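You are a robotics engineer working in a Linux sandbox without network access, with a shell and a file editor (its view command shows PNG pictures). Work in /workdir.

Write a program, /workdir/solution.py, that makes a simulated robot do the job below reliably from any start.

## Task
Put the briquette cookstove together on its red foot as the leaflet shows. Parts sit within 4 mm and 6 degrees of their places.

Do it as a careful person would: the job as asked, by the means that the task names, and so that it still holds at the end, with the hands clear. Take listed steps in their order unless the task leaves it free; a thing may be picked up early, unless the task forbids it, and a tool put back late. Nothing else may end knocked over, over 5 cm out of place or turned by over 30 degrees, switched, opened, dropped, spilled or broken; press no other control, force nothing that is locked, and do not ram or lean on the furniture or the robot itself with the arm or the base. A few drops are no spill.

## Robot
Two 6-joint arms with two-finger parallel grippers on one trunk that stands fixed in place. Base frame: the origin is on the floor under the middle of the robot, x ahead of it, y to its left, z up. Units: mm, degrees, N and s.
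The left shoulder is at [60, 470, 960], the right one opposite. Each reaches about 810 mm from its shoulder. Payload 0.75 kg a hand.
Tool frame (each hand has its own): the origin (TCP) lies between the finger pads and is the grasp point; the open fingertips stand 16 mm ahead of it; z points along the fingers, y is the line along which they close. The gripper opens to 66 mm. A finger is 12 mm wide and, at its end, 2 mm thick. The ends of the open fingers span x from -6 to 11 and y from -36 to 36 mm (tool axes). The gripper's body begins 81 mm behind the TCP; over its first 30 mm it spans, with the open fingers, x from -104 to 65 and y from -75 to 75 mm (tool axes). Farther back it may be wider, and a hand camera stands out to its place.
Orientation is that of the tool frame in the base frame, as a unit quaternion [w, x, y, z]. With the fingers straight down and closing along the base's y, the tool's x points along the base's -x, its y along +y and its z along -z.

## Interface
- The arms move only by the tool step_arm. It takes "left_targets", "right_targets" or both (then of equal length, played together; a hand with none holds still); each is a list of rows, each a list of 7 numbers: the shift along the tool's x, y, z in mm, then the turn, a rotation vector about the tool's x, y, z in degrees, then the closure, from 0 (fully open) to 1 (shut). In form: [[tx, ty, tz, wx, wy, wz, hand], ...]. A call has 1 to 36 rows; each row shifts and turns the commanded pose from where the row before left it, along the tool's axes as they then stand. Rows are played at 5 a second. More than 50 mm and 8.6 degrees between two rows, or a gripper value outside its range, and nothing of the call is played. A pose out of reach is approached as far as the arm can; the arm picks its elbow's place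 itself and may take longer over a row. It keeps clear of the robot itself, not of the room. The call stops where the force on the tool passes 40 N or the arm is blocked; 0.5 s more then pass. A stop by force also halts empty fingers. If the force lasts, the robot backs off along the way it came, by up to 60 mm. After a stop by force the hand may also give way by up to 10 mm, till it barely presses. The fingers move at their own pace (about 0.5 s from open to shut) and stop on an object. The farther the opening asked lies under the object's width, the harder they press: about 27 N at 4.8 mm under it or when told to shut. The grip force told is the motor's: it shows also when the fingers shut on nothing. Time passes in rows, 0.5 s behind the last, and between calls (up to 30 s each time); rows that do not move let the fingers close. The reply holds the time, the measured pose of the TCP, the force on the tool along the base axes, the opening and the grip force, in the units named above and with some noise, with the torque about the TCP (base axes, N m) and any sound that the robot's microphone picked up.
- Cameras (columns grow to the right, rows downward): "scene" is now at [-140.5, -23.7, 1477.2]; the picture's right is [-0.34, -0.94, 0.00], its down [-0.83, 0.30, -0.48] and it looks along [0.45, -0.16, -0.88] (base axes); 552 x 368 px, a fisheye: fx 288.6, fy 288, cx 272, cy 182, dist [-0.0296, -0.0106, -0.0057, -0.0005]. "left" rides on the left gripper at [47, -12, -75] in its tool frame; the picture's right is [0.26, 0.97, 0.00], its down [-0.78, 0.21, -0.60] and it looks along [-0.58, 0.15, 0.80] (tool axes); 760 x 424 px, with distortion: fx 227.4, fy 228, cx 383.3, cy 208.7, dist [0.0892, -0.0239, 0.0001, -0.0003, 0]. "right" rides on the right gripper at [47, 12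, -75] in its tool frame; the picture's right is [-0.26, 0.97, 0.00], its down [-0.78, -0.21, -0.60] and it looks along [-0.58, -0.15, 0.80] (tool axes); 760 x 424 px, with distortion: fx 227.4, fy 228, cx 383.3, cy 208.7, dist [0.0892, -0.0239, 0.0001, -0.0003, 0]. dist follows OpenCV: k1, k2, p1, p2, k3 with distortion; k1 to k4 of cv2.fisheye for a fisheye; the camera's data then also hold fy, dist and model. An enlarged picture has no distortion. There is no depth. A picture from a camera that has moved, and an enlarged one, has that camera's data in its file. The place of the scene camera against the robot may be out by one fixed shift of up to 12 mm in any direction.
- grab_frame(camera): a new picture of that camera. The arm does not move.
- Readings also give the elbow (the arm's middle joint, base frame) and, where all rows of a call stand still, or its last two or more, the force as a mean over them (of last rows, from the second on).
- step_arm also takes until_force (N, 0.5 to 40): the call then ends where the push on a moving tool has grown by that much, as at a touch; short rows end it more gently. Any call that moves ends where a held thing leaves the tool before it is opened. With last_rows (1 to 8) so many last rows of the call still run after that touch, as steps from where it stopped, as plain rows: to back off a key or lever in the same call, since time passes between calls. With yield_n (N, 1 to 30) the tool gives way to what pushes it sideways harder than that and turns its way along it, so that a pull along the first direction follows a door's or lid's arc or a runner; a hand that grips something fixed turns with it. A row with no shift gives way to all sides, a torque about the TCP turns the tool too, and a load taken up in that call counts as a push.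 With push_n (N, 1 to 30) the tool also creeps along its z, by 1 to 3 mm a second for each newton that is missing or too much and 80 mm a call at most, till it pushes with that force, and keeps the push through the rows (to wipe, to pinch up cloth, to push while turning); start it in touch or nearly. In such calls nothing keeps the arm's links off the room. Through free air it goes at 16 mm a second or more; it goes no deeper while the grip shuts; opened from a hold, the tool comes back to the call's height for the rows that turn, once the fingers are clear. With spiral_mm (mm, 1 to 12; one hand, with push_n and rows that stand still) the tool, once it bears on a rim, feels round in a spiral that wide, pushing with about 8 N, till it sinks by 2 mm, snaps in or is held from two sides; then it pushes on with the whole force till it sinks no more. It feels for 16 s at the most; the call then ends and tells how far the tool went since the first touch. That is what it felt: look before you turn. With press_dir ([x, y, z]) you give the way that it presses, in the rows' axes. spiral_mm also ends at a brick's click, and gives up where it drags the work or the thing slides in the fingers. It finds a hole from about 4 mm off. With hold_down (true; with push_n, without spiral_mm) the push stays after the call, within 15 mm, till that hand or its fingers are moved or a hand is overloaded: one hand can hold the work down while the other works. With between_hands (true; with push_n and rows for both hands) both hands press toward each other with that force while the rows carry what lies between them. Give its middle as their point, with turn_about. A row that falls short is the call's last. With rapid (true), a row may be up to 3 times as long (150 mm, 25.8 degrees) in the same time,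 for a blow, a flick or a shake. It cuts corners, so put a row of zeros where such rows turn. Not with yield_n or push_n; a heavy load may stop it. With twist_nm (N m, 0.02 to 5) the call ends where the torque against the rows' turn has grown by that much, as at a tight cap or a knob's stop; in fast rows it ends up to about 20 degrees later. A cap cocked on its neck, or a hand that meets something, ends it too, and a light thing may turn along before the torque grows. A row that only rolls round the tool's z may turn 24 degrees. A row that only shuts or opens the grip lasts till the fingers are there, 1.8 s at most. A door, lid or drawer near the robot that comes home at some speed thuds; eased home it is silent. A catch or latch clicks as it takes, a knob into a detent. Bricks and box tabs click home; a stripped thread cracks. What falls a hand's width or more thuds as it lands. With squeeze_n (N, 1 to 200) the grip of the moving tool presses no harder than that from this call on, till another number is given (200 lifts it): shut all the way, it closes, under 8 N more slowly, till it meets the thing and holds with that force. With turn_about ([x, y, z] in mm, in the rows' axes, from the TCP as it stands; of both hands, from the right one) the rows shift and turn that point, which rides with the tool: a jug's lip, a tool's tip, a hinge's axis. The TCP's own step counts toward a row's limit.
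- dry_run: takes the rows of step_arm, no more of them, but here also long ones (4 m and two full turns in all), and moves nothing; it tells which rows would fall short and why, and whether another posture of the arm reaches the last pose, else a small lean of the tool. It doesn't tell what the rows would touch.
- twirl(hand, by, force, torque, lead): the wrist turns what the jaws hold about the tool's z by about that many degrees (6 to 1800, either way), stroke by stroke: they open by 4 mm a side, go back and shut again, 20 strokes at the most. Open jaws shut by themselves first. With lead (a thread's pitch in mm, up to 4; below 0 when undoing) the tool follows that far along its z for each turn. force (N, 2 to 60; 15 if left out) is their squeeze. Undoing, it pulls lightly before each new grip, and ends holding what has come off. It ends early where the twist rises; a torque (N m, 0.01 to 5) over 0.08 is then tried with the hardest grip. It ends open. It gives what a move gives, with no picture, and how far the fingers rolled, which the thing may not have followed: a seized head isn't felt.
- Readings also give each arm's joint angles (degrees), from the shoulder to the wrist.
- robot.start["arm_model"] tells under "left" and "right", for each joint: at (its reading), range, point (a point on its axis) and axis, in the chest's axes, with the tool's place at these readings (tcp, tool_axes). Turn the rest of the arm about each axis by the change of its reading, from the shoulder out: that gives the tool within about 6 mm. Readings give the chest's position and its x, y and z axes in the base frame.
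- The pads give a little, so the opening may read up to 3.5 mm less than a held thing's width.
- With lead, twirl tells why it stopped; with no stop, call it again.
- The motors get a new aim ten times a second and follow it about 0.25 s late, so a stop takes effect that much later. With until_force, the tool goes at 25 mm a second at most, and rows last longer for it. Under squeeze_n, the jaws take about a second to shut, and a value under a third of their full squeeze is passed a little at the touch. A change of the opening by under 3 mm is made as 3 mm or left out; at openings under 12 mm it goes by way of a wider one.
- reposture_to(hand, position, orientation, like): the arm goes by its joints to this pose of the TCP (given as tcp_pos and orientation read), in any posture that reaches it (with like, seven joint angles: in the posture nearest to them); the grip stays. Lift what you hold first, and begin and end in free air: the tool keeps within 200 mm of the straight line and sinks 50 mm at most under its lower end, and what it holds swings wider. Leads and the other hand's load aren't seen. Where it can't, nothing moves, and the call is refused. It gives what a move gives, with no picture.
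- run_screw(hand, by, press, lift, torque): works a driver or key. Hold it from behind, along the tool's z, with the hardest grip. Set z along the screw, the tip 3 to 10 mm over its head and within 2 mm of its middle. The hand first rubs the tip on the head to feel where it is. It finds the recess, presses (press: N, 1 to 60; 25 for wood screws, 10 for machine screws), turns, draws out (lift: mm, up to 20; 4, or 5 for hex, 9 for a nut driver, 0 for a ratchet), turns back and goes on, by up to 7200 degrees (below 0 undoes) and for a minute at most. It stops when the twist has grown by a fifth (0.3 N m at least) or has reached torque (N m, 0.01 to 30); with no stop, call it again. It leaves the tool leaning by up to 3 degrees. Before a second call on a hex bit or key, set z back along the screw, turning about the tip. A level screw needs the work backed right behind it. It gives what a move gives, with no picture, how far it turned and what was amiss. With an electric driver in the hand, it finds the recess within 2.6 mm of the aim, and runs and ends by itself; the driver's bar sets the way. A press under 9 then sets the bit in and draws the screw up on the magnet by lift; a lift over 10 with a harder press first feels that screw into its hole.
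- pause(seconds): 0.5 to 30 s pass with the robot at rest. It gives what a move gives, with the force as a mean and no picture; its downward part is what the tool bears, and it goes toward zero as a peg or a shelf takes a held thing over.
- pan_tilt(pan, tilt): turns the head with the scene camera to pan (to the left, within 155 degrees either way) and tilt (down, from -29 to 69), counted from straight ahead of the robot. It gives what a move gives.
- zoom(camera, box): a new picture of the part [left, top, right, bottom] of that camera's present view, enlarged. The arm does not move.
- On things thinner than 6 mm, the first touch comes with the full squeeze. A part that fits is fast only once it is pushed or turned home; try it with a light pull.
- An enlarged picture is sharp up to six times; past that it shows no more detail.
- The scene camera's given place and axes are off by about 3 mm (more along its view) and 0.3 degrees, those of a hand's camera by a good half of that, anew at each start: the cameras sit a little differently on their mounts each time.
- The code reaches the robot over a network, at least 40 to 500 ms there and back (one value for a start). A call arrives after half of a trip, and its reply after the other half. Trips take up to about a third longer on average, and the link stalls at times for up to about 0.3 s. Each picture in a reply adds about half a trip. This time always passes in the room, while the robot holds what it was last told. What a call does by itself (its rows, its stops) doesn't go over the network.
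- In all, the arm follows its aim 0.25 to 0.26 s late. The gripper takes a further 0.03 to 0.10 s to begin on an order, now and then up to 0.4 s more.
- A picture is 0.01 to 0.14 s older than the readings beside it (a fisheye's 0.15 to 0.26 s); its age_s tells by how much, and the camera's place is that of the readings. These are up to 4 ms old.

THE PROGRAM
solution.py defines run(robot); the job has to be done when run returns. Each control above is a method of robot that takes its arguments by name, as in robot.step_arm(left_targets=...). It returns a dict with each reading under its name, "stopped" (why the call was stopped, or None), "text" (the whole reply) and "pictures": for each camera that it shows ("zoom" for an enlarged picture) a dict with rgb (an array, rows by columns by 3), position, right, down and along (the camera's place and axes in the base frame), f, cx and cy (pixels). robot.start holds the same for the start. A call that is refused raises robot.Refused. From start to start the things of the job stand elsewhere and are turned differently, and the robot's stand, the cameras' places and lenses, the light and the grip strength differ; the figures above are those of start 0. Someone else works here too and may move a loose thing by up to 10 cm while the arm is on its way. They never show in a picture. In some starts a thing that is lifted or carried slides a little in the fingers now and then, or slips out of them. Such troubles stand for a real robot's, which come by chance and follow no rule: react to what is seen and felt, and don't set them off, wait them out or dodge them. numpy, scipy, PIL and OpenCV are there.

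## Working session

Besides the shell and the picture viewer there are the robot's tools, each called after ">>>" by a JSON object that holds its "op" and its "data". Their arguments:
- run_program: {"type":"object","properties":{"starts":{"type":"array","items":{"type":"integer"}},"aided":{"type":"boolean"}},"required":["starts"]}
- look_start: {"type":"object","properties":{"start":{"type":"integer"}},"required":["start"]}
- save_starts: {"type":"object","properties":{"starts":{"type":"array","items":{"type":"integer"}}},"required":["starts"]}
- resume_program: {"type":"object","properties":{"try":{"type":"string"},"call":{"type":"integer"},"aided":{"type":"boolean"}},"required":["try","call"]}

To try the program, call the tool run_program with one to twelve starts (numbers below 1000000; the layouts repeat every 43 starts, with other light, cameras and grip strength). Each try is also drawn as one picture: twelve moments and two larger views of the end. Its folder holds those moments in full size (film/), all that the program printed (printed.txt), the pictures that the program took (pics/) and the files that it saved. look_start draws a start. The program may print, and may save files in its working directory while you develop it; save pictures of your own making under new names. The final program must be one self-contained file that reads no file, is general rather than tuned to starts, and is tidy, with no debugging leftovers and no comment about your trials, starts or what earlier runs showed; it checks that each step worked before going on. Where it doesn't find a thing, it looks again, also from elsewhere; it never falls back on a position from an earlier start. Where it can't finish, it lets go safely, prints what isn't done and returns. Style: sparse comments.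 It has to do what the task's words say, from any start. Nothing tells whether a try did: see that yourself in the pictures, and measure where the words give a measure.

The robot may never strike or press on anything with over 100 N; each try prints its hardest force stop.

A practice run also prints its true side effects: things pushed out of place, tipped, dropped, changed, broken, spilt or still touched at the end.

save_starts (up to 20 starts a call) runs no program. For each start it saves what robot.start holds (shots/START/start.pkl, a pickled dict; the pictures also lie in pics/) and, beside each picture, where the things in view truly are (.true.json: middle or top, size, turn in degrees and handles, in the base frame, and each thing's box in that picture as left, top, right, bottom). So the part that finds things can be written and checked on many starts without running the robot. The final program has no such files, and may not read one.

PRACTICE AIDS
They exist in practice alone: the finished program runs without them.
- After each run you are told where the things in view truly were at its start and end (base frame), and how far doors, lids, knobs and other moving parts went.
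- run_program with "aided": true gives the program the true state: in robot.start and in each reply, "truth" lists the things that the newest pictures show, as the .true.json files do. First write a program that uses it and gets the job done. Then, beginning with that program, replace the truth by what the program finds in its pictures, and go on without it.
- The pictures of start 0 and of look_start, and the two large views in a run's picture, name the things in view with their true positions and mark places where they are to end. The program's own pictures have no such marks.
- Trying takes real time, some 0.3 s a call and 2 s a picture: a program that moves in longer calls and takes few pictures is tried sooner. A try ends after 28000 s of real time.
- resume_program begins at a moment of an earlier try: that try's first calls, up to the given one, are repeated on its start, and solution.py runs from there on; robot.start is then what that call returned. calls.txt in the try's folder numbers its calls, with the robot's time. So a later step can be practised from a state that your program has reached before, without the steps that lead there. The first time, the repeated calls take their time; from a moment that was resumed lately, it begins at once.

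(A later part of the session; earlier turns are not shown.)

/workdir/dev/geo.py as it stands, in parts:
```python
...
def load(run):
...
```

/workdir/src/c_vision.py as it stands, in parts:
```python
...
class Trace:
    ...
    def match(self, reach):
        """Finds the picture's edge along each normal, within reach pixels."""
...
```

```bash
cd /workdir && sed -n 1,300p src/g_job.py
```

```text
# ---------------------------------------------------------------- handling the parts

# A grip: how far off the part's axis, the width gripped, the opening to come with, the heights that the pads span,
# the headings worth trying, how much less it is liked than the part's best, and how far it is shifted along the heading.
Grip = namedtuple('Grip', 'radius width opening top low headings dislike shift', defaults=[0])
GRIPS = dict(
    cup=[Grip(0, 58, 66, 22, 8, [0], 0), Grip(27.6, 2.8, 22, 22, 8, [0], 2)],
    pillar=[Grip(0, 12, 32, 51, 30, [0], 0)],
    grate=[Grip(42.2, 8.3, 26, 17, 7.5, range(0, 120, 15), 0)],
    liner=[Grip(33, 8, 24, 72, 52, [0], 0), Grip(33, 8, 25, 72, 61, [0], 3)],
    jacket=[Grip(48.5, 3, 20, 100, 77, [0], 0), Grip(48.5, 3, 20, 100, 85, [0], 2)],
    ring=[Grip(0, 44, 66, 31, 18, [0], 0, 2.5), Grip(0, 44, 66, 31, 18, [60], 0, -2.5),
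          Grip(20, 4, 18, 31, 17, (75, 90, 105), 3)],
    rest=[Grip(0, 6, 24, 39.7, 24, [0], 0), Grip(0, 42, 58, 39.7, 28, [90], 1)])
LYING_GRIPS = dict(pillar=[Grip(0, 12, 32, 10, 2.2, (0, 180), 0)], rest=[Grip(0, 42, 58, 6, 2.2, (0, 180), 0)])
SOCKET_GRIP = Grip(0, 22, 44, 32, 18, range(0, 360, 15), 0)
# Of each part: how far above its seat it meets the rim, how far above it is carried in, and the turn that leaves it the same.
Kind = namedtuple('Kind', 'entry carry period')
KINDS = dict(cup=Kind(3.6, 35, 15), pillar=Kind(17.3, 48, 15), grate=Kind(12, 42, 120), liner=Kind(13.6, 44, 15),
             jacket=Kind(13.3, 92, 15), ring=Kind(7.6, 38, 120), rest=Kind(13, 38, 180))
Plan = namedtuple('Plan', 'cost arm part grip G')


def grip_pose(grip, heading, side, tilt):
    T = tool(rot_z(heading) @ (grip.shift, grip.radius * side, (grip.top + grip.low) / 2), heading, tilt)
    ahead = ((grip.top - grip.low) / 2 - 5 * np.sin(np.radians(abs(tilt)))) / np.cos(np.radians(tilt))
    return T @ pose(p=ahead * UP - TIP)


def ways_to_hold(part):
    """Each grip on the part as it stands or lies, with its tilt and the hand's pose on the part."""
    lying = part.name in LAYS and lean_of(part.world()) > 60
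    for grip in (LYING_GRIPS if lying else GRIPS)[part.name]:
        for heading, side, tilt in product(grip.headings, (1, -1) if grip.radius else (1,), range(-36 * lying, 55, 9)):
            yield grip, tilt, (inv(LAYS[part.name]) if lying else np.eye(4)) @ grip_pose(grip, heading, side, tilt)


def upright(T):
    return flat(*T[:3, 3], yaw_of(T))


class Fitter(Bench):
    # ------------------------------------------------------------ choosing grips

    def turns(self, arm, part, G, W, lift):
        """The part's alike turns at W, from the easiest on the arm."""
        turns = [flat(0, 0, 0, a) for a in range(0, 360, KINDS[part.name].period)]
        return sorted(((max(arm.strain(shifted(W @ S @ G, UP * z)) for z in (0, lift)), S) for S in turns), key=lambda t: t[0])

    def crowding(self, arm, poses, opening, obstacles):
        """A cost for how near the hand comes to things, infinite if it touches them."""
        bodies = [body for T in poses for body in arm.bodies(T, opening)]
        gap, height = clearance(bodies, obstacles + [self.leaflet], False), clearance(bodies, [])
        return max(8 - gap, 0) / 3 if min(gap, height) > 0 else np.inf

    def best_turn(self, arm, grip, G, W, turns, others, itself=()):
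        best = (np.inf, None)
        for strain, S in turns:
            if strain >= best[0]:
                break
            way = [shifted(W @ S @ G, UP * z) for z in (0, 14, 28)]
            cost = strain + self.crowding(arm, way, grip.opening, others)
            if cost < best[0] and all(clearance(arm.bodies(T, grip.opening)[:3], itself, False) > 0 for T in way):
                best = (cost, S)
        return best

    def turn_held(self, arm, seat, carry):
        G = inv(arm.held.T)
        return self.best_turn(arm, arm.grip, G, seat, self.turns(arm, arm.held, G, seat, carry), self.apart_from(arm.held))

    def plan(self, parts, seat, carry):
        """The arm, the part and the hand's pose on it that best suit both where the part stands and the seat."""
        options = []
        for arm, part in product(self.arms, parts):
            ends = (part.world(), 55), (seat, carry)
            if max(norm((W[:3, 3] - arm.shoulder)[:2]) for W, _ in ends) > 790:
                continue
            for grip, tilt, G in ways_to_hold(part):
                if clearance(arm.bodies_at(arm.q, Node('hand', G), grip.opening)[:3], [ghost(part, np.eye(4))], False) > 0:
                    turns = [self.turns(arm, part, G, *end) for end in ends]
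                    cost = grip.dislike + (tilt / (20 if grip.radius else 35)) ** 2
                    options.append((cost + turns[0][0][0] + turns[1][0][0], Plan(cost, arm, part, grip, G), turns))
        best = Plan(np.inf, None, None, None, None)
        for least, (cost, arm, part, grip, G), turns in sorted(options, key=lambda o: o[0]):
            if least >= best.cost:
                break
            here, S = self.best_turn(arm, grip, G, part.world(), turns[0], [p for p in self.parts if p is not part], [part])
            if cost + here < best.cost:
                cost += here + self.best_turn(arm, grip, G, seat, turns[1], self.apart_from(part))[0]
                best = Plan(cost, arm, part, grip, S @ G) if cost < best.cost else best
        return best

    # ------------------------------------------------------------ taking hold and letting go

    def take_hold(self, arm, part, grip, G):
        """Brings the open fingers round the part, looking at it on the way, and shuts them."""
        base = part.parent if part.parent and part.parent.name in RACKS else part
        over = self.extent([part])[:, 2].max() - apply(part.world() @ G, TIP)[2] + 12
        arm.asked = OPEN
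        if base.parent is None:
            self.belief.stir(base, 3, 1)
        self.travel(arm, shifted(part.world() @ G, UP * (over + 22)))
        self.gauge(arm)
        self.look([arm.camera], [part], self.extent(self.group(base), 25))
        arm.grip, arm.asked = grip, grip.opening
        arm.descend(shifted(part.world() @ G, UP * over), 2.5, stride=16)
        self.look([arm.camera], [part], self.extent(self.group(base), 15))
        arm.descend(part.world() @ G, 1.5)
        note('at grip', arm.miss(part.world() @ G))
        arm.fingers(0)
        if not arm.is_gripping():
            raise Trouble('the fingers did not close on the %s' % part.name)

    def draw_in(self, arm):
        """The shoulder does not lift cast iron at the end of its reach, so that is first slid nearer, where there is room."""
        out = (apply(arm.frames(arm.q)[0], -130 * UP) - arm.shoulder) * (1, 1, 0)
        if norm(out) > 585:
            goals = [shifted(arm.hand.T, 3 * UP - polar((norm(out) - 570) / np.cos(np.radians(a)), bearing(out) + a))
                     for a in (0, 15, -15, 30, -30, 45, -45)]
            goal = max((T for T in goals if arm.strain(T) < np.inf), default=goals[0],
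                       key=lambda T: min(self.room(arm, arm.reach(T), self.obstacles(arm), False), 6))
            note('draw in', norm(out), arm.miss(goal), self.room(arm, arm.reach(goal), self.obstacles(arm), False))
            arm.straight(goal, 6)

    def pick(self, plan):
        _, arm, part, grip, G = plan
        note('plan', arm.name, part.name, plan.cost, 'width', grip.width, 'low', grip.low, 'tilt', 180 - lean_of(G))
        self.take_hold(arm, part, grip, G)
        origin, slid = [] if part.parent else [part.T], unscrew(inv(part.world() @ G) @ arm.hand.T) * (1, 0, 1, 0, 1, 0)
        if part.parent and part.parent.name in RACKS:
            self.belief.stir(part.parent, 2, 1.5)
        arm.held, arm.taken = part, inv(G @ screw(slid))
        self.belief.reset(part, arm.taken, arm.hand)
        self.belief.loosen(part, (1.5, 1, 1.5, 2.5, 2.5, 2), arm.hand.T)
        if origin and part.shape.material == BLACK:
            self.draw_in(arm)
        arm.lift(42)
        self.check_hold(arm)
        if grip.radius and arm.overlap() < 0.5:
            self.put_down(arm, origin)
            raise Trouble('the %s slid in the fingers' % part.name)

    def check_hold(self, arm):
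        if arm.is_empty():
            raise Trouble('the %s slipped out of the fingers' % arm.held.name)
        self.look([arm.camera], [arm.held], self.extent([arm.held], 25))
        note('held', unscrew(inv(arm.taken) @ arm.held.T), arm.opening)

    def let_go(self, arm):
        """Opens the fingers without a jerk and draws them up clear."""
        arm.relax()
        arm.fingers(arm.grip.opening)
        rise, arm.grip, arm.held = arm.grip.top - arm.grip.low + 28, None, None
        arm.lift(rise)

    def press_home(self, arm, aim):
        """Lowers the held part in short steps till it is down or goes no further."""
        point, stalls = arm.held.T[:3, 3], 0
        height = arm.miss(aim(0), point)[2]
        while height > 0.8 and stalls < 2:
            arm.ease(aim(max(height - 3.5, -1.5)), point)
            before, height = height, arm.miss(aim(0), point)[2]
            stalls = stalls + 1 if before - height < 0.6 else 0
            note('   down', arm.miss(aim(0), point), arm.force)

    # ------------------------------------------------------------ putting a part on its seat

    def insert(self, arm, support, offset):
        """Lines the held part up over its seat, seen from two sides, and lowers it in."""
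        part, kind, seat = arm.held, KINDS[arm.held.name], upright(support.world() @ offset)

        def aim(height):
            return shifted(upright(support.world() @ offset), UP * height) @ inv(part.T)

        def error():
            return arm.miss(aim(0), part.T[:3, 3])

        def watch(touched=False):
            self.belief.loosen(part, (1.5, 0.3, 1.5, 2, 3, 1.5) if touched else (0.3, 0.1, 0.3, 0.4, 0.4, 0.3), arm.hand.T)
            self.belief.loosen(support, touched * np.array([0.3, 0.3, 0, 0, 0, 0.7]))
            self.look(cameras, [part, support], np.vstack([self.extent([part], 12), apply(seat, base * 1.3) - UP * 10]))
            note('align', error(), lean_of(part.world()))

        def is_in(depth):
            return error()[2] < max(kind.entry - depth, 2.2)

        base = part.shape.points[part.shape.points[:, 2] < 30]
        self.travel(arm, aim(kind.carry))
        ghosts = arm.bodies(aim(kind.entry + 6)) + arm.bodies()
        cameras = [arm.camera, self.watch(self.other(arm), apply(shifted(seat, UP * kind.entry), base), ghosts,
                                          apply(aim(kind.entry), arm.mount[:3, 3]))]
        watch()
        arm.descend(aim(kind.carry - 10), 3, part.T[:3, 3])
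        for _ in range(4):
            arm.descend(aim(kind.entry + 11), 2, part.T[:3, 3])
            watch()
            arm.descend(aim(kind.entry + 3.5), 1.1, part.T[:3, 3], 4)
            watch()
            if norm(error()[:2]) > 1.4:
                arm.descend(aim(kind.entry + 3), 1.1, part.T[:3, 3], 4)
            arm.free_lag = arm.lag
            self.press_home(arm, aim)
            watch(True)
            if not is_in(8):
                arm.wiggle(3)
                note('   wiggled')
                watch(True)
                if is_in(1) and not is_in(8):
                    self.press_home(arm, aim)
                    watch(True)
            if is_in(5):
                return cameras
            arm.relax()
            arm.straight(aim(kind.entry + 18))
        raise Trouble('the %s does not go into its place' % part.name)

    def check_seat(self, part, support, offset, cameras):
        """Looks whether the part has settled on its seat."""
        period, where = KINDS[part.name].period, inv(support.world()) @ part.world()
        views = [self.snap(camera, self.extent([part], 25)) for camera in cameras]

        def attempt(T, spread):
            self.belief.reset(part, T, support, spread)
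            return self.fit(views, [part])

        def best_from(T):
            snug = attempt(offset @ flat(0, 0, 0, yaw_of(inv(offset) @ T)), (0.7, 0.7, 0.5, 1, 1, 3))
            free = attempt(T, (1.2, 1.2, 2, 2, 2, 3))
            return better(snug, free, 0.08)

        state, fit = self.belief.state(), best_from(where)
        if period == 120:
            self.belief.restore(fit.after)
            where = self.best_twist(views, [part], self.solids(), np.arange(-15, 16, 1.5))
            self.belief.restore(state)
            fit = best_from(where)
        if fit.missed:
            self.lose(part)
            raise Trouble('the %s is not seen on its seat' % part.name)
        fit.adopt()
        off = inv(offset) @ part.T
        note('released', part.name, unscrew(off), fit.merit)
        if norm(off[:3, 3]) > 3 or max(lean_of(off), 1.2 * abs(wrap(yaw_of(off), period)) if period > 15 else 0) > 4:
            raise Trouble('the %s does not sit right' % part.name)

    def place(self, arm, support, offsets):
        """Puts the held part on one of these seats, the first if it can. Returns the seat, or None if none is within reach."""
        part, options = arm.held, [(np.inf, None)]
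        for rank, offset in enumerate(offsets):
            cost, turn = self.turn_held(arm, upright(support.world() @ offset), KINDS[part.name].carry)
            if turn is not None:
                options.append((cost + 5 * rank, offset @ turn))
        seat = min(options, key=lambda o: o[0])[1]
        if seat is not None:
            cameras = self.insert(arm, support, seat)
            self.belief.attach(part, support)
            self.let_go(arm)
            self.check_seat(part, support, seat, cameras)
        return seat

    # ------------------------------------------------------------ putting a part aside

    def free_spots(self, part, avoid=()):
        """Poses on the bare table within easy reach of the nearest arm, from the best."""
        shoulder = min((arm.shoulder for arm in self.arms), key=lambda s: norm(s - part.world()[:3, 3]))
        others, spots, easy = self.apart_from(part), [], 400 if part.name in LAYS else 520
        for x, y in product(np.arange(self.map.edge + 75, 720, 30), range(-630, 631, 30)):
            out = (x, y) - shoulder[:2]
            T = on_table(part, x, y, bearing(out))
            if 300 < norm(out) < 640 and self.map.is_bare((x, y), part.shape.radius):
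                gap = min(clearance([ghost(part, T)], others, False), clearance([ghost(part, T)], avoid, False) - 30)
                if gap > 15:
                    spots.append((max(norm(out) - easy, 0) / 50 - gap / 20 + norm(T[:3, 3] - part.world()[:3, 3]) / 300, T))
        return [T for _, T in sorted(spots, key=lambda s: s[0])]

    def put_down(self, arm, spots=()):
        """Puts the held part on one of these spots, in its rack, or wherever there is room."""
        part, rack = arm.held, self.rack_of(arm.held.name)
        if rack and not spots and self.place(arm, rack, self.vacant(part.name, rack)) is not None:
            return
        for spot in [*spots, *self.free_spots(part)]:
            turn = self.turn_held(arm, shifted(spot, UP * 6), 24)[1]
            if turn is not None:
                break
        else:
            raise Trouble('there is no room to put the %s down' % part.name)

        def aim(height):
            return shifted(spot @ turn, UP * (height - 1.5)) @ inv(part.T)

        self.travel(arm, aim(30))
        self.belief.loosen(part, (0.5, 0.1, 0.5, 0.5, 1, 0.5), arm.hand.T)
        with suppress(Trouble):
            self.look([arm.camera], [part], self.extent([part], 60))
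        arm.descend(aim(8), 3, part.T[:3, 3])
        arm.free_lag = arm.lag
        self.press_home(arm, aim)
        self.set_loose(part, shifted(spot @ turn, arm.miss(aim(0), part.T[:3, 3]) * (1, 1, 0)), 3, 3)
```

```bash
cd /workdir && sed -n 300,560p src/g_job.py; cat dev/hook.py dev/load.py
```

```text
        self.set_loose(part, shifted(spot @ turn, arm.miss(aim(0), part.T[:3, 3]) * (1, 1, 0)), 3, 3)
        self.let_go(arm)
        self.look([arm.camera], [part], self.extent([part], 25))

    def put_aside(self, part, avoid=()):
        for turn, spot in product((0, 60, -60) if part.name in LAYS else (0,), self.free_spots(part, avoid)[:30:3]):
            spot = pose(rot_z(turn) @ spot[:3, :3], spot[:3, 3])
            plan = self.plan([part], spot, 30)
            if plan.arm:
                self.pick(plan)
                return self.put_down(plan.arm, [spot] + self.free_spots(part, avoid))
        raise Trouble('no grip on the %s serves' % part.name)


# ---------------------------------------------------------------- the job

GYRATION = 53.0


def towed(T, socket, site, length):
    """The foot's pose after it is pulled that far towards the site by one socket, behind which it swings in."""
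    for _ in range(int(np.ceil(length / 10))):
        way, lever = 10 * unit(np.r_[site - T[:2, 3], 0]), T[:3, :3] @ socket
        T = flat(*(T[:3, 3] + way), yaw_of(T) + np.degrees(np.cross(lever, way)[2] / GYRATION ** 2))
    return T


class Job(Fitter):
    def __init__(self, robot):
        super().__init__(robot)
        self.foot, self.seated = self.things['foot'], {}
        self.site, self.inspected, self.tries = None, False, Counter()

    def serving(self, rack):
        return min(self.arms, key=lambda arm: norm(arm.shoulder - self.things[rack].T[:3, 3]))

    # ------------------------------------------------------------ the foot has to stand where both arms can work

    def sweep(self, site):
        here = self.foot.T[:2, 3]
        return [ghost(self.foot, flat(*p, TABLE)) for p in np.linspace(here, site, int(norm(site - here) / 40) + 2)[1:]]

    def in_the_way(self, site):
        sweep = self.sweep(site)
        return [p for p in self.loose() if p is not self.foot and clearance(self.group(p), sweep, False) < (12 if p.name in RACKS else 22)]

    def choose_site(self):
        def awkwardness(site):
            reaches = [norm(self.serving(rack).shoulder[:2] - site) for rack in RACKS]
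            return (np.maximum(np.subtract(reaches, (605, 575)) / 25, 0) ** 2).sum()

        here = self.foot.T[:2, 3]
        sites = [np.array(p) for p in product(np.arange(self.map.edge + 85, 600, 10), range(-200, 200, 10))]
        best = (awkwardness(here) - 2, here)
        for cost, site in sorted(((awkwardness(s) + norm(s - here) / 150, s) for s in sites), key=lambda c: c[0]):
            if cost >= best[0]:
                break
            blocking = self.in_the_way(site)
            if cost + len(blocking) < best[0] and not any(p.name in RACKS for p in blocking):
                best = (cost + len(blocking), site)
        return best[1]

    def plan_tow(self, site):
        """The arm, the socket and the hand's pose on the foot for a pull towards the site."""
        grip, others, options = SOCKET_GRIP, self.apart_from(self.foot), []
        length, way = min(norm(site - self.foot.T[:2, 3]), 70), unit(site - self.foot.T[:2, 3])
        for a in THIRDS:
            socket = polar(SOCKET_RADIUS, a)
            path = [towed(self.foot.T, socket, site, length * k / 2) for k in range(3)]
            swing = abs(wrap(yaw_of(path[-1]) - yaw_of(path[0]))) / 25 + 3 * (apply(path[0], socket)[:2] @ way < path[0][:2, 3] @ way)
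            for arm, heading, tilt in product(self.arms, grip.headings, range(0, 46, 9)):
                G = shifted(grip_pose(grip, heading, 1, tilt), socket)
                strain = max(arm.strain(shifted(T @ G, UP * z)) for T in path for z in (0, 45))
                options.append((strain + swing + ((tilt - 20) / 25) ** 2 - 1.5 * abs((path[1] @ G)[:2, 1] @ way), arm, socket, G, path))
        best = (np.inf,)
        for cost, arm, socket, G, path in sorted(options, key=lambda o: o[0]):
            if cost >= best[0]:
                break
            if clearance(arm.bodies_at(arm.q, Node('hand', self.foot.T @ G), grip.opening)[:3], self.group(self.foot), False) > 0:
                cost += self.crowding(arm, [T @ G for T in path], grip.opening, others)
                best = (cost, arm, socket, G) if cost < best[0] else best
        if best[0] == np.inf:
            raise Trouble('no hand gets hold of the foot')
        note('tow', best[0], best[1].name, best[2], 'tilt', 180 - lean_of(best[3]))
        return best[1:]

    def tow(self, site):
        """Slides the foot towards the site for as long as one grip serves."""
        foot = self.foot
        arm, socket, G = self.plan_tow(site)
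        self.take_hold(arm, foot, SOCKET_GRIP, G)
        arm.free_lag = arm.lag
        for _ in range(30):
            goal = towed(foot.T, socket, site, 10)
            others = [p for p in self.obstacles(arm) if not p.rides_on(foot)]
            if norm(site - foot.T[:2, 3]) < 8 or arm.strain(goal @ G) > 6 or self.room(arm, arm.reach(goal @ G), others) < 0:
                break
            inside = apply(inv(arm.hand.T) @ foot.T, socket + 25 * UP)
            arm.straight(goal @ G, 6)
            moved = apply(arm.hand.T, inside) - apply(foot.T, socket + 25 * UP)
            share = np.clip(moved[:2] @ unit(site - foot.T[:2, 3]) / 10, 0, 2)
            T = flat(0, 0, 0, yaw_of(foot.T) + share * wrap(yaw_of(goal) - yaw_of(foot.T)))
            foot.T = shifted(T, apply(foot.T, socket) + moved * (1, 1, 0) - apply(T, socket))
            self.belief.loosen(foot, (1.5, 1.5, 0, 0, 0, 3), foot.T @ pose(p=socket))
            self.look([arm.camera, self.scene], [foot], self.extent([foot], 15))
            off = apply(inv(foot.T @ G) @ arm.hand.T, (0, 0, 8)) - (0, 0, 8)
            note('   towed', foot.T[:2, 3], yaw_of(foot.T), off, arm.opening, arm.force, arm.lag)
            if norm(off) > 8 or not arm.is_gripping():
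                break
        self.let_go(arm)
        self.belief.loosen(foot, (2, 2, 0, 0, 0, 2))
        self.look([arm.camera, self.scene], [foot], self.extent([foot], 15))

    def set_foot(self):
        site = self.choose_site()
        note('site', site, 'from', self.foot.T[:2, 3], 'edge', self.map.edge)
        for _ in range(10):
            if norm(site - self.foot.T[:2, 3]) < 14:
                self.site = site
                return
            for part in self.in_the_way(site):
                if part.name in RACKS:
                    raise Trouble('the %s is in the way of the foot' % part.name)
                self.put_aside(part, self.sweep(site))
            self.review()
            self.tow(site)
        raise Trouble('the foot does not come within reach')

    # ------------------------------------------------------------ the steps of the leaflet

    def free_seats(self, name):
        """The places still to be filled, as poses on their support, from the farthest."""
        support, taken = self.things[SEATS[name][0]], [T[:3, 3] for part, T in self.seated.items() if part.name == name]
        shoulder = self.serving('block' if name == 'pillar' else 'holder').shoulder
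        return sorted((T for T in self.places(name, support) if all(norm(T[:3, 3] - p) > 20 for p in taken)),
                      key=lambda T: -norm(apply(support.world(), T[:3, 3]) - shoulder))

    def choose_part(self, name):
        """Strays go first. A seat that no grip on a racked part serves is filled from a neighbouring seat."""
        support, spare = self.things[SEATS[name][0]], [part for part in self.stock[name] if part not in self.seated]
        spare = [part for part in spare if not part.parent or part.parent.name not in RACKS] or spare
        options = []
        for rank, offset in enumerate(self.free_seats(name)):
            for extra, parts in ((0, spare), (12, [part for part in self.stock[name] if part in self.seated])):
                if all(cost > extra + 5 * rank for cost, _ in options):
                    plan = self.plan(parts, upright(support.world() @ offset), KINDS[name].carry)
                    options.append((plan.cost + extra + 5 * rank, plan))
        plan = min(options, key=lambda o: o[0])[1]
        return plan if plan.arm else plan._replace(part=spare[0])

    def fit_part(self, name):
        support = self.things[SEATS[name][0]]
        if not any(arm.held for arm in self.arms):
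            self.review()
            plan = self.choose_part(name)
            if plan.arm is None:
                return self.put_aside(plan.part, [self.foot])
            self.seated.pop(plan.part, None)
            self.pick(plan)
        arm = next(arm for arm in self.arms if arm.held)
        part, seat = arm.held, self.place(arm, support, self.free_seats(name))
        if seat is None:
            return self.put_down(arm)
        self.seated[part] = seat

    def recover(self):
        """Frees a hand that holds nothing loose, notes a part that has left the hand, and looks the table over."""
        for arm in self.arms:
            if arm.grip:
                arm.relax()
                if arm.held and arm.is_empty():
                    self.belief.attach(arm.held, self.scene)
                    self.lose(arm.held)
                    arm.held = None
                if arm.held:
                    if self.room(arm, arm.q, self.obstacles(arm)) < 5:
                        arm.lift(KINDS[arm.held.name].carry)
                    self.check_hold(arm)
                else:
                    self.let_go(arm)
        self.survey()

    def inspect(self):
        """Looks the finished stove over from both sides: later steps may have shifted the ring or a rest."""
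        ring = self.things['ring']
        target = apply(ring.world(), ring.shape.points[ring.shape.points[:, 2] > 20])
        self.park(self.right)
        cameras = [self.watch(self.left, target, self.right.bodies(), self.right.shoulder)]
        cameras.append(self.watch(self.right, target, self.left.bodies(), cameras[0].world()[:3, 3]))
        for part in [ring, *self.stock['rest']]:
            offset = self.seated.pop(part)
            self.check_seat(part, part.parent, offset, cameras)
            self.seated[part] = offset
        self.inspected = True

    def steps_left(self):
        strayed = self.site is None or norm(self.site - self.foot.T[:2, 3]) > 30
        steps = ['foot'] * bool(strayed and self.tries['foot'] < 5) + [name for name in SEATS if self.free_seats(name)]
        return steps + ['check'] * bool(steps or not self.inspected)

    def work(self):
        """Takes the steps in their order, recovering from what goes wrong, till one has failed too often."""
        trouble, setbacks = None, Counter()
        while self.steps_left():
            step = 'search'
            try:
                if trouble or self.missing:
                    self.recover()
                trouble, step = None, self.steps_left()[0]
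                for arm in self.arms:
                    if arm.held and arm.held.name != step:
                        self.put_down(arm)
                {'foot': self.set_foot, 'check': self.inspect}.get(step, lambda: self.fit_part(step))()
            except (Trouble, self.robot.Refused) as error:
                note('TROUBLE', error)
                trouble = error
                setbacks[step] += 1
                if setbacks[step] % 4 == 2:
                    for arm in self.arms:
                        arm.distrust()
            self.tries[step] += 1
            if self.tries[step] > (4 if step == 'search' else 12):
                raise trouble or Trouble('no grip on the %s serves' % step)

    def set_down_here(self, arm):
        """Lowers what the hand holds onto whatever is under it."""
        for _ in range(60):
            before = arm.hand.T[2, 3]
            arm.ease(shifted(arm.hand.T, -6 * UP))
            if before - arm.hand.T[2, 3] < 1 and arm.force[2] > 8:
                return

    def withdraw(self):
        """Leaves both hands empty and clear of everything."""
        for arm in self.arms:
            for set_down in (self.put_down, self.put_down, self.set_down_here):
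                with suppress(Exception):
                    if arm.held and not arm.is_empty():
                        set_down(arm)
                    if arm.grip:
                        self.let_go(arm)
        for arm in self.arms * 2:
            with suppress(Exception):
                if arm.grip:
                    self.let_go(arm)
                self.park(arm)


def run(robot):
    job = Job(robot)
    try:
        job.work()
    except Exception as error:
        note(traceback.format_exc())
        print('Stopped: %s. Not done: %s.' % (error, ', '.join(job.steps_left())))
    job.withdraw()


# ---- development hooks
import time, pickle, traceback
from PIL import Image
np.set_printoptions(suppress=True, linewidth=200, precision=1)
LOG = dict(n=0, calls=0, clock=0, t0=time.time())
def note(*a):
    with open('log.txt', 'a') as f:
        print('%3d %4.0f' % (LOG['calls'], LOG['clock']), *[round(float(x), 2) if isinstance(x, (float, np.floating)) else x for x in a], file=f)
def _draw(view, traces):
    im = np.ascontiguousarray((255 * (view.pic['rgb'] / 255.) ** .7).astype(np.uint8))
    for t in traces:
        if t.view is not view: continue
        t.confirmed(.9)
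        for p, o, s, ol in zip(t.uv, t.offset, t.strength, t.outline):
            good = abs(o) < max(1.2, .9 * t.scale) and s > .15
            c = ((0, 255, 0) if ol else (0, 200, 255)) if good else ((255, 0, 0) if ol else (255, 0, 255))
            cv2.circle(im, tuple(np.round(p * 16).astype(int)), 14, c, -1, cv2.LINE_AA, 4)
    return im[::-1, ::-1] if view.size[0] == 760 else im
_fit = Bench.fit
def _logged_fit(self, views, focus, *a, **k):
    before = [[inv(v.camera.world()) @ b.world() for v in views] for b in focus]
    doubt = [round(float(self.doubt(focus[0], v.camera)), 1) for v in views]
    t0 = time.process_time()
    f = _fit(self, views, focus, *a, **k)
    if f.merit < .75 and LOG.get('weak') != LOG['calls'] and LOG['calls']:
        LOG['weak'] = LOG['calls']; snapshot('weak', views=views, focus=focus)
    keep = self.belief.state(); self.belief.restore(f.after)
    LOG['n'] += 1; LOG['views'] = views
    ims = [_draw(v, f.traces) for v in views]; H = max(i.shape[0] for i in ims)
    Image.fromarray(np.hstack([np.pad(i, ((0, H - i.shape[0]), (0, 0), (0, 0))) for i in ims])).save('look%03d.jpg' % LOG['n'], quality=88)
    txt = ''
    for b, T0 in zip(focus, before):
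        for v, T in zip(views, T0):
            g, n = np.sum([(0, 0)] + [((t.confirmed(.9) & t.outline).sum(), t.outline.sum()) for t in f.traces if t.body is b and t.view is v], 0); s = g / max(n, 1); d = unscrew(inv(T) @ inv(v.camera.world()) @ b.world())
            txt += '|%s %.2f/%d d%.1f,%.1f' % (v.camera.name[0], s, n, norm(d[:3]), norm(d[3:]))
    note('   look%03d' % LOG['n'], '+'.join(b.name for b in focus), doubt, txt, 'all %.2f' % f.support()[0], 'm%.2f' % f.merit, 'firm', ' '.join('%.2f' % f.firmness(b) for b in focus))
    self.belief.restore(keep)
    return f
Bench.fit = _logged_fit
_play = Arm.play
PLAYS = []
def _logged_play(self, way, *a, **k):
    q0, h0, lag = self.q.copy(), self.heading.copy(), self.lag.copy()
    out = _play(self, way, *a, **k)
    PLAYS.append((self.name, LOG['calls'], q0, h0, lag, way[-1], self.heading.copy(), self.q.copy(), True, self.force))
    return out
Arm.play = _logged_play
class _Robot:
    def __init__(s, r): s._r = r; s.start = r.start; s.Refused = r.Refused
    def __getattr__(s, k):
        def call(**kw):
            out = getattr(s._r, k)(**kw); LOG['calls'] += 1; LOG['clock'] = out.get('clock', LOG['clock'])
            if out.get('stopped'): note('STOPPED', out['stopped'])
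            extra = [l for l in out.get('text', '').split('\n') if l.split(':')[0] not in out and k == 'step_arm']
            if extra and extra != LOG.get('extra'): note('TEXT', extra)
            if k == 'step_arm': LOG['extra'] = extra
            return out
        return call
_init = Bench.__init__
def _keep(self, robot):
    LOG['job'] = self; _init(self, robot)
Bench.__init__ = _keep
import io, os, gzip
class _Pick(pickle.Pickler):
    def persistent_id(s, o):
        if isinstance(o, _Robot): return ('robot',)
        if isinstance(o, type) and globals().get(o.__name__) is o and o.__module__ == Node.__module__: return ('class', o.__name__)
        if isinstance(o, Grip): return ('grip', tuple(o))
View.__getstate__ = lambda s: dict(pic=s.pic, camera=s.camera)
View.__setstate__ = lambda s, d: s.__init__(d['pic'], d['camera'])
def snapshot(tag, **objects):
    try:
        with gzip.open('snap%04d_%s.pkl' % (LOG['calls'], tag), 'wb', 1) as f: _Pick(f).dump(dict(job=LOG['job'], **objects))
    except Exception as e: note('no snapshot', repr(e))
def restore(path, robot=None):
    class U(pickle.Unpickler):
        def persistent_load(s, p): return robot if p[0] == 'robot' else globals()[p[1]] if p[0] == 'class' else Grip(*p[1])
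    return U(gzip.open(path)).load()
_note = note
def note(*a):
    _note(*a)
    if a[0] == 'TROUBLE': snapshot('trouble', views=LOG.get('views'))
    if a[0] == 'released': snapshot('released', views=LOG.get('views'))
_run = run
def run(robot):
    try:
        _run(_Robot(robot))
    except Exception:
        note(traceback.format_exc()); print('EXC', traceback.format_exc().strip().split('\n')[-1])
    job = LOG['job']; pickle.dump(PLAYS, open('plays.pkl', 'wb'))
    for a in job.arms: note(a.name, a.error, unscrew(inv(a.mount) @ a.camera.T), a.lag)
    for p in job.parts: note(p.name, unscrew(p.world()))
    note('real', time.time() - LOG['t0'], 'cpu', time.process_time())
import os, glob, sys
os.makedirs('/tmp/w', exist_ok=True); os.chdir('/tmp/w')
__name__ = '<run_path>'
for f in sorted(glob.glob('/workdir/src/[a-y]_*.py')) + ['/workdir/dev/hook.py']:
    exec(compile(open(f).read(), f, 'exec'))
def fresh(path):
    """A snapshot, with the present shapes."""
    s = restore(path); job = s['job']; LOG['job'] = job
    for n in job.belief.items:
        if isinstance(n, Node) and n.name in SHAPES and n.shape: n.shape = SHAPES[n.name]
    job.shapes = SHAPES; job.leaflet.shape.margin = 0
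    for a in job.arms: a.shapes = make_finger(1), make_finger(-1), make_palm(a.side), make_link(FORE, 38), make_link(UPPER, 38)
    return s
SHAPES = make_shapes()
def sheet(ims, path='/workdir/pics/a.png', W=1520):
    rows, cur = [], []
    for i in ims:
        if cur and sum(c.shape[1] for c in cur) + i.shape[1] > W: rows.append(cur); cur = []
        cur.append(i)
    rows.append(cur); out = []
    for r in rows:
        H = max(i.shape[0] for i in r); a = np.hstack([np.pad(i, ((0, H - i.shape[0]), (0, 0), (0, 0))) for i in r]); out.append(np.pad(a, ((0, 0), (0, max(W - a.shape[1], 0)), (0, 0))))
    Image.fromarray(np.vstack(out)).save(path)
import json
def pictures(run, upto, count):
    """The last pictures of a run, as the program got them."""
    files = sorted(glob.glob('/workdir/runs/%s/pics/*.png' % run), key=lambda f: int(os.path.basename(f).split('_')[0]))
    files = [f for f in files if int(os.path.basename(f).split('_')[0]) <= upto][-count:]
    return [dict(json.load(open(f[:-3] + 'json')), rgb=np.array(Image.open(f).convert('RGB')), file=f) for f in files]
def render(view, solids, step=2):
    """The model's materials over a zoomed picture."""
    u, v = np.meshgrid(np.arange(0, view.size[0], step), np.arange(0, view.size[1], step)); C = view.camera.world()
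    rays = unit(np.stack([(u - view.pic['cx']) / view.f, (v - view.pic['cy']) / view.f, np.ones_like(u)], -1)).reshape(-1, 3) @ C[:3, :3].T
    m = first_hit(solids, C[:3, 3], rays, 0)[1].reshape(u.shape)
    col = np.array([(128,128,128),(0,0,255),(255,0,0),(200,150,50),(255,128,128),(255,255,0),(0,255,255),(255,0,255)])[m]
    im = (.75 * 255 * (view.pic['rgb'] / 255.) ** .6 + .25 * cv2.resize(col.astype(np.uint8), tuple(view.size), interpolation=0)).astype(np.uint8)
    return im[::-1, ::-1] if view.size[0] == 760 else im
```

```bash
cd /workdir && cat dev/lf2.py dev/r3.py dev/ed.py; ls runs | tail -15; ls runs/024_start51 | head -30; grep -n "TEXT\|TROUBLE" runs/024_start51/log.txt | head
```

```text
exec(open('/workdir/dev/load.py').read())
import re
ims = []; seen = set()
for run in sorted(os.path.basename(r) for r in glob.glob('/workdir/runs/02[234]_start*')):
    n = int(run.split('start')[1]) % 43
    if n in seen: continue
    seen.add(n)
    files = sorted(glob.glob('/workdir/runs/%s/pics/*_scene.png' % run))
    pics = [dict(json.load(open(f[:-3] + 'json')), rgb=np.array(Image.open(f).convert('RGB'))) for f in files[:12]]
    pic = [p for p in pics if abs(p['along'][1]) < .03][1]
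    view = View(pic, Node('scene', camera_pose(pic))); table = TableMap(view, []); txt = ''
    for LEAN in eval(sys.argv[1]):
        b = Belief(); leaf = b.add(Node('leaflet', flat(table.edge + 445, 0, TABLE), None, make_leaflet()), (30, 90, 0, 0, 0, 8))
        f = Fit(b, [view], [leaf], [leaf]).search().refine((12, 6, 3)); txt += ' | %.2f %s' % (f.support()[0], (unscrew(leaf.T) - (table.edge, 0, 0, 0, 0, 0))[[0, 1, 5]])
    print(n, table.edge, txt); ims.append(_draw(view, f.traces)[40:200, 150:400])
sheet(ims)
exec(open('/workdir/dev/load.py').read())
note = print
job = fresh('/workdir/runs/024_start59/snap0433_trouble.pkl')['job']; arm = job.right; part = arm.held
support = job.things['jacket']
for offset in job.free_seats('ring'):
    cost, turn = job.turn_held(arm, upright(support.world() @ offset), 38); print(cost, yaw_of(turn))
    T = shifted(upright(support.world() @ offset @ turn), UP * 38) @ inv(part.T)
    print(arm.q, arm.reach(T), arm.hand.T[:3, 3], T[:3, 3], job.left.hand.T[:3, 3])
    s, way = job.route(arm, T); print(s, np.array(way), [arm.model(q)[:3, 3] for q in way])
    obstacles = job.obstacles(arm)
    for height in min(arm.hand.T[2, 3], T[2, 3]) + np.array([0, 30, 60, 90, 120, 160, 200, 250, 300]):
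        way = [arm.q, job.raised(arm, arm.hand.T, height), job.raised(arm, T, height), arm.reach(T)]
        worst = min(((job.room(arm, q, [o], False), o.name, k, q, arm.model(q)[:3, 3]) for k, (a, b) in enumerate(zip(way, way[1:])) for q in np.linspace(a, b, 12) for o in obstacles), key=lambda x: x[0])
        print(height, worst, min(job.room(arm, q, []) for a, b in zip(way, way[1:]) for q in np.linspace(a, b, 12)))
def sub(path, old, new):
    s = open(path).read()
    assert s.count(old) == 1, (path, old, s.count(old))
    open(path, 'w').write(s.replace(old, new))
def between(path, start, end, new):
    s = open(path).read()
    i = s.index(start); j = s.index(end, i) if end else len(s)
    open(path, 'w').write(s[:i] + new + s[j:])
A, B, C, D, E, F, G = ('/workdir/src/' + n + '.py' for n in 'a_geom b_shapes c_vision d_table e_arm f_bench g_job'.split())
024_start1
024_start46
024_start51
024_start52
024_start53
024_start54
024_start55
024_start57
024_start58
024_start59
024_start61
024_start62
025_start51
026_start51
027_start51
calls.txt
film
film.png
log.txt
look001.jpg
look002.jpg
look003.jpg
look004.jpg
look005.jpg
look006.jpg
look007.jpg
look008.jpg
look009.jpg
look010.jpg
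look011.jpg
look012.jpg
look013.jpg
look014.jpg
look015.jpg
look016.jpg
look017.jpg
look018.jpg
look019.jpg
look020.jpg
look021.jpg
look022.jpg
look023.jpg
look024.jpg
look025.jpg
look026.jpg
194:381  594 TROUBLE the right arm is at full stretch
201:393  628 TROUBLE the right arm was stopped in row 4 (right hand): the held thing left the tool; the commanded pose is now the measured one
202:396  632 TROUBLE a place is out of the right arm's reach
216:427  674 TROUBLE the jacket has been moved
229:455  705 TROUBLE the jacket has been moved
242:483  736 TROUBLE the jacket has been moved
255:511  767 TROUBLE the jacket has been moved
265:529  784 TROUBLE the jacket is not seen where it should be
269:539  797 TROUBLE the jacket is not seen where it should be
273:549  809 TROUBLE the jacket is not seen where it should be
```

```bash
cd /workdir && cat dev/t4.py; for r in 025 026 027; do echo == $r; cut -c1-600 runs/${r}_start51/log.txt | head -30; done; grep -rhn "TEXT" runs/02[2-4]_*/log.txt | cut -d' ' -f3- | sed 's/^ *[0-9]* *//' | sort | uniq -c | sort -rn | head
```

```text
import re
def _run(robot):
    job = Job.__new__(Job); LOG['job'] = job; job.arms = job.parts = []
    s = robot.start; w, x, y, z = s['right_orientation']
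    start = pose(Rotation.from_quat([x, y, z, w]).as_matrix(), s['right_tcp_pos'])
    def probe(p, d, heading=0, n=30):
        rows = []; C = start
        for T in (tool((p[0], p[1], 1000), heading, 0), tool(p, heading, 0)):
            rows.append(unscrew(inv(C) @ T)); C = T
        for k in range(n):
            T = shifted(C, d); rows.append(unscrew(inv(C) @ T)); C = T
        r = robot.dry_run(right_targets=[[*map(float, x), 1.0] for x in rows])
        m = re.search(r'\(row (\d+): (.*?); short by (\S+)', r['text'])
        print(p, d, round(heading), (np.add(p, np.multiply(d, int(m[1]) - 2 - float(m[3]) / norm(np.array(d, float)))), m[2]) if m else r['text'])
    for y in (0, -150, -300, -450, -600):
        for x in (100, 160, 190, 220, 250):
            probe((x, y, 950), (0, 0, -8), bearing((x - 60, y + 470)) * .7)
    for y in (0, -150, -300, -450, -600):
        for z in (810, 780, 750):
            probe((400, y, z), (-8, 0, 0), 0)
== 025
  4  111 Traceback (most recent call last):
  File "solution.py", line 1985, in run
    _run(_Robot(robot))
    ~~~~^^^^^^^^^^^^^^^
  File "solution.py", line 2000, in _run
    r = robot.reposture_to(hand='right', position=s['right_tcp_pos'], orientation=s['right_orientation'], like=s['right_joint angles']); print(r['text'])
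  File "solution.py", line 1950, in call
    out = getattr(s._r, k)(**kw); LOG['calls'] += 1; LOG['clock'] = out.get('clock', LOG['clock'])
           ~~~~~~~~~~~~^^
Refused: it found no way there; nothing moved

== 026
  0    0 Traceback (most recent call last):
  File "solution.py", line 1985, in run
    _run(_Robot(robot))
    ~~~~^^^^^^^^^^^^^^^
  File "solution.py", line 1994, in _run
    job = Job(robot); arm = job.right
  File "solution.py", line 1670, in __init__
    super().__init__(robot)
    ~~~~~~~~~~~~~~~~^^^^^^^
  File "solution.py", line 1959, in _keep
    LOG['job'] = self; _init(self, robot)
                       ~~~~~^^^^^^^^^^^^^
  File "solution.py", line 1003, in __init__
    self.left, self.right = self.arms = [Arm(robot, self.belief, side) for side in (1, -1)]
                                         ~~~^^^^^^^^^^^^^^^^^^^^^^^^^^
  File "solution.py", line 767, in __init__
    self.mount = inv(self.commanded) @ camera_pose(start['pictures'][self.name])
                                                   ~~~~~~~~~~~~~~~~~^^^^^^^^^^^
KeyError: 'left'

== 027
 40    0 real 14.17 cpu 0.61
```

```bash
cd /workdir && export OMP_NUM_THREADS=1 OPENBLAS_NUM_THREADS=1 && python - <<'E'
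import glob, pickle, re, numpy as np
worst=[]
for f in sorted(glob.glob('runs/02[234]_start*/plays.pkl')):
    P=pickle.load(open(f,'rb'))
    r=[(np.abs(p[5]-p[7]).max().round(1),p[1]) for p in P]
    worst.append((max(r),f))
for w in sorted(worst)[-8:]: print(w)
best={}
for f in sorted(glob.glob('runs/02[234]_start*/log.txt')):
    last=None
    for l in open(f):
        m=re.match(r'\s*(\d+)\s+(\d+) find (\w+) \[(.*)\] (\S+) (\S+)',l)
        if m:
            if last is None or last[0]!=m[3]: last=[m[3],0,f,m[1]]; best.setdefault(m[3],[]).append(last)
            last[1]=max(last[1],float(m[5]))
        elif 'look' in l: last=None
for k,v in best.items(): print(k,len(v),[(x[1],x[2][5:16],x[3]) for x in sorted(v,key=lambda x:x[1])[:4]])
E
```

```text
((np.float64(2.4), 579), 'runs/024_start46/plays.pkl')
((np.float64(2.4), 675), 'runs/023_start0/plays.pkl')
((np.float64(2.5), 674), 'runs/024_start52/plays.pkl')
((np.float64(2.7), 105), 'runs/022_start21/plays.pkl')
((np.float64(2.8), 419), 'runs/024_start61/plays.pkl')
((np.float64(3.1), 597), 'runs/023_start29/plays.pkl')
((np.float64(3.4), 284), 'runs/022_start17/plays.pkl')
((np.float64(142.6), 387), 'runs/024_start51/plays.pkl')
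foot 36 [(0.85, '023_start5/', '10'), (0.87, '024_start52', '10'), (0.93, '024_start61', '10'), (0.94, '022_start17', '10')]
grate 37 [(0.85, '023_start17', '11'), (0.86, '022_start17', '11'), (0.99, '022_start13', '11'), (0.99, '022_start26', '11')]
ring 38 [(0, '024_start59', '446'), (0.61, '022_start20', '12'), (0.62, '022_start24', '12'), (0.67, '022_start13', '12')]
block 36 [(0.98, '022_start20', '15'), (0.98, '022_start24', '15'), (0.98, '022_start25', '13'), (0.99, '022_start21', '15')]
holder 38 [(0.9, '024_start1/', '16'), (0.9, '024_start1/', '480'), (0.92, '023_start21', '16'), (0.96, '023_start1/', '16')]
liner 37 [(0.94, '022_start25', '15'), (0.95, '023_start4/', '17'), (0.98, '022_start17', '18'), (0.98, '023_start17', '17')]
jacket 42 [(0, '024_start51', '403'), (0.68, '024_start51', '409'), (0.8, '024_start52', '41'), (0.85, '024_start52', '16')]
cup 38 [(0.8, '022_start26', '19'), (0.84, '022_start25', '17'), (0.86, '024_start54', '17'), (0.86, '024_start55', '19')]
rest 1 [(0.66, '024_start1/', '477')]
```

```bash
cd /workdir && cat dev/rg2.py dev/bench1.py | head -80; ls dev
```

```text
exec(open('/workdir/dev/load.py').read())
import re
note = lambda *a: None
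ims = []
for run, name in (('022_start20', 'ring'), ('022_start24', 'ring'), ('024_start59', 'ring'), ('022_start26', 'cup'), ('024_start52', 'jacket'), ('023_start7', 'ring')):
    log = open('/workdir/runs/%s/log.txt' % run).read()
    m = re.search(r'(\d+) +\d+ find %s \[(.*?)\]' % name, log); v = np.array([float(x) for x in m[2].split()])
    pic = pictures(run, 999, 999); pic = [p for p in pic if p['rgb'].shape[0] == p['rgb'].shape[1]][:14]
    b = Belief(); best = None
    for p in pic:
        view = View(p, Node('scene', camera_pose(p))); d = norm(view.project(v[:3] + UP * 15) - view.size / 2) / view.size[0] + 100 / p['f']
        if best is None or d < best[0]: best = d, view
    view = best[1]; part = b.add(Node(name, flat(*v[:3], v[5]), None, SHAPES[name]), (4, 4, 0, 0, 0, 3))
    f = Fit(b, [view], [part], [part]).search().refine(); print(run, f.support(), view.size, view.f)
    ims.append(_draw(view, f.traces))
sheet(ims)
exec(open('/workdir/dev/load.py').read())
import re
note = lambda *a: None
Bench.fit = _fit
def vec(s): return np.array([float(x) for x in s.split()])
def case(run):
    n = int(run.split('start')[1]); log = open('/workdir/runs/%s/log.txt' % run).read()
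    class R: start = pickle.load(open('/workdir/shots/%d/start.pkl' % n, 'rb'))
    job = Job(R); head = log[:log.index('look001')]
    for name, v in re.findall(r'find (\w+) \[(.*?)\]', head):
        v = vec(v); job.set_loose(job.things[name], flat(*v[:3], v[5]), 0.7, 0.5)
    job.parts = [p for ps in job.stock.values() for p in ps]; job.missing = []
    focus, side = re.search(r'look001 (\w+) .*?\|(\w)', log).groups(); arm = job.left if side == 'l' else job.right
    files = sorted(glob.glob('/workdir/runs/%s/pics/*_%s.png' % (run, arm.name)))
    pic = pictures(run, int(os.path.basename(files[1]).split('_')[0]), 1)[0]
    arm.follow(camera_pose(pic) @ inv(arm.mount))
    job.belief.stir(job.things[focus], 3, 1); job.belief.loosen(arm.hand, (7, 7, 0, 0, 0, 0), pose(p=arm.hand.T[:3, 3]))
    return job, arm, job.things[focus], View(pic, arm.camera), vec(re.search(r'\d %s \[(.*?)\]' % arm.name, log)[1])
def seen_as(part, arm):
    T = inv(arm.camera.world()) @ part.world(); return apply(T, [(0, 0, 0), (0, 0, 2 * part.shape.centre[2])] + [(60, 0, 0)] * (part.name == 'foot'))
def cases():
    for run in sorted(os.path.basename(r) for r in glob.glob('/workdir/runs/02[23]_start*') if r[-11:] not in ('023_start17','023_start21','023_start27','022_start25','022_start26')):
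        yield run, *case(run)
if sys.argv[1] == 'truth':
    out, ims = {}, []
    for run, job, arm, part, view, err in cases():
        state = job.belief.state(); root = Fit(job.belief, [view], job.parts, job.solids()).root; rng = np.random.default_rng(1); best = None
        for k in range(40):
            f = Fit(job.belief, [view], job.parts, job.solids())
            if best is None or best.merit < .6: f.move(rng.normal(size=len(f.x)) * .6); f.search() if k % 2 == 0 else f.refine((12, 8))
            else: f.move(best.x + rng.normal(size=len(f.x)) * .12)
            f.refine().judge([part]); best = f if best is None else better(best, f, 0)
            if best.merit > .9: break
        job.belief.restore(best.after); out[run] = best.x, seen_as(part, arm)
        print(run, part.name, k, '%.2f' % best.merit, 'x2 %.1f' % (best.x @ best.x), arm.error, err, flush=True)
        if best.merit < .85: ims.append(_draw(view, best.traces))
    pickle.dump(out, open('/workdir/dev/truth1.pkl', 'wb')); sheet(ims[:8])
else:
    truth = pickle.load(open('/workdir/dev/truth1.pkl', 'rb')); N = int(sys.argv[1]); exec(' '.join(sys.argv[2:])); tot = np.zeros(3); t0 = time.process_time()
    for run, job, arm, part, view, err in cases():
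        x0, want = truth[run]; state = job.belief.state(); root = Fit(job.belief, [view], job.parts, job.solids()).root; rng = np.random.default_rng(len(run) + ord(run[-1]) + ord(run[2]) * 50); txt = ''
        for k in range(N):
            job.belief.restore(state)
            if k: job.belief.nudge(root @ x0); job.belief.nudge(root @ rng.normal(size=len(x0)) * 1.2)
            if not view.inside(view.project(apply(part.world(), part.shape.centre)), -20): continue
            f = job.fit([view], [part]); job.belief.restore(f.after); e = norm(seen_as(part, arm) - want).max()
            kind = 0 if e < 2 else 1 if e < 8 else 2; tot[kind] += 1
            txt += ' .' if kind == 0 else ' %s%.0f/%.2f' % ('!' if kind == 2 and not f.missed else '', e, f.merit)
        print(run, part.name, txt, flush=True)
    print('good, near, lost', tot, '%.1f s each' % ((time.process_time() - t0) / tot.sum()))
base.py
bench1.py
cal.py
cal2.py
d12.py
dims.py
dims2.py
dist.py
downs.py
dry.py
e1.py
e2.py
e3.py
e4.py
e5.py
e6.py
ed.py
edge2.py
edges.py
f1.py
f2.py
f3.py
f4.py
fd.py
fing.py
finger_fit.pkl
fr.py
g1.py
g2.py
g3.py
g4.py
geo.py
handposes.pkl
hook.py
lays.py
lf.py
lf2.py
lifts.py
lk.py
load.py
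ls.py
pl.py
pl2.py
pl3.py
r1.py
r2.py
r3.py
reach.py
reach2.py
rect.py
rg.py
rg2.py
rv.py
slips.py
sp.py
sp2.py
sv.py
sv2.py
t1.py
t2.py
t3.py
t4.py
truth1.pkl
vz.py
w1.py
```

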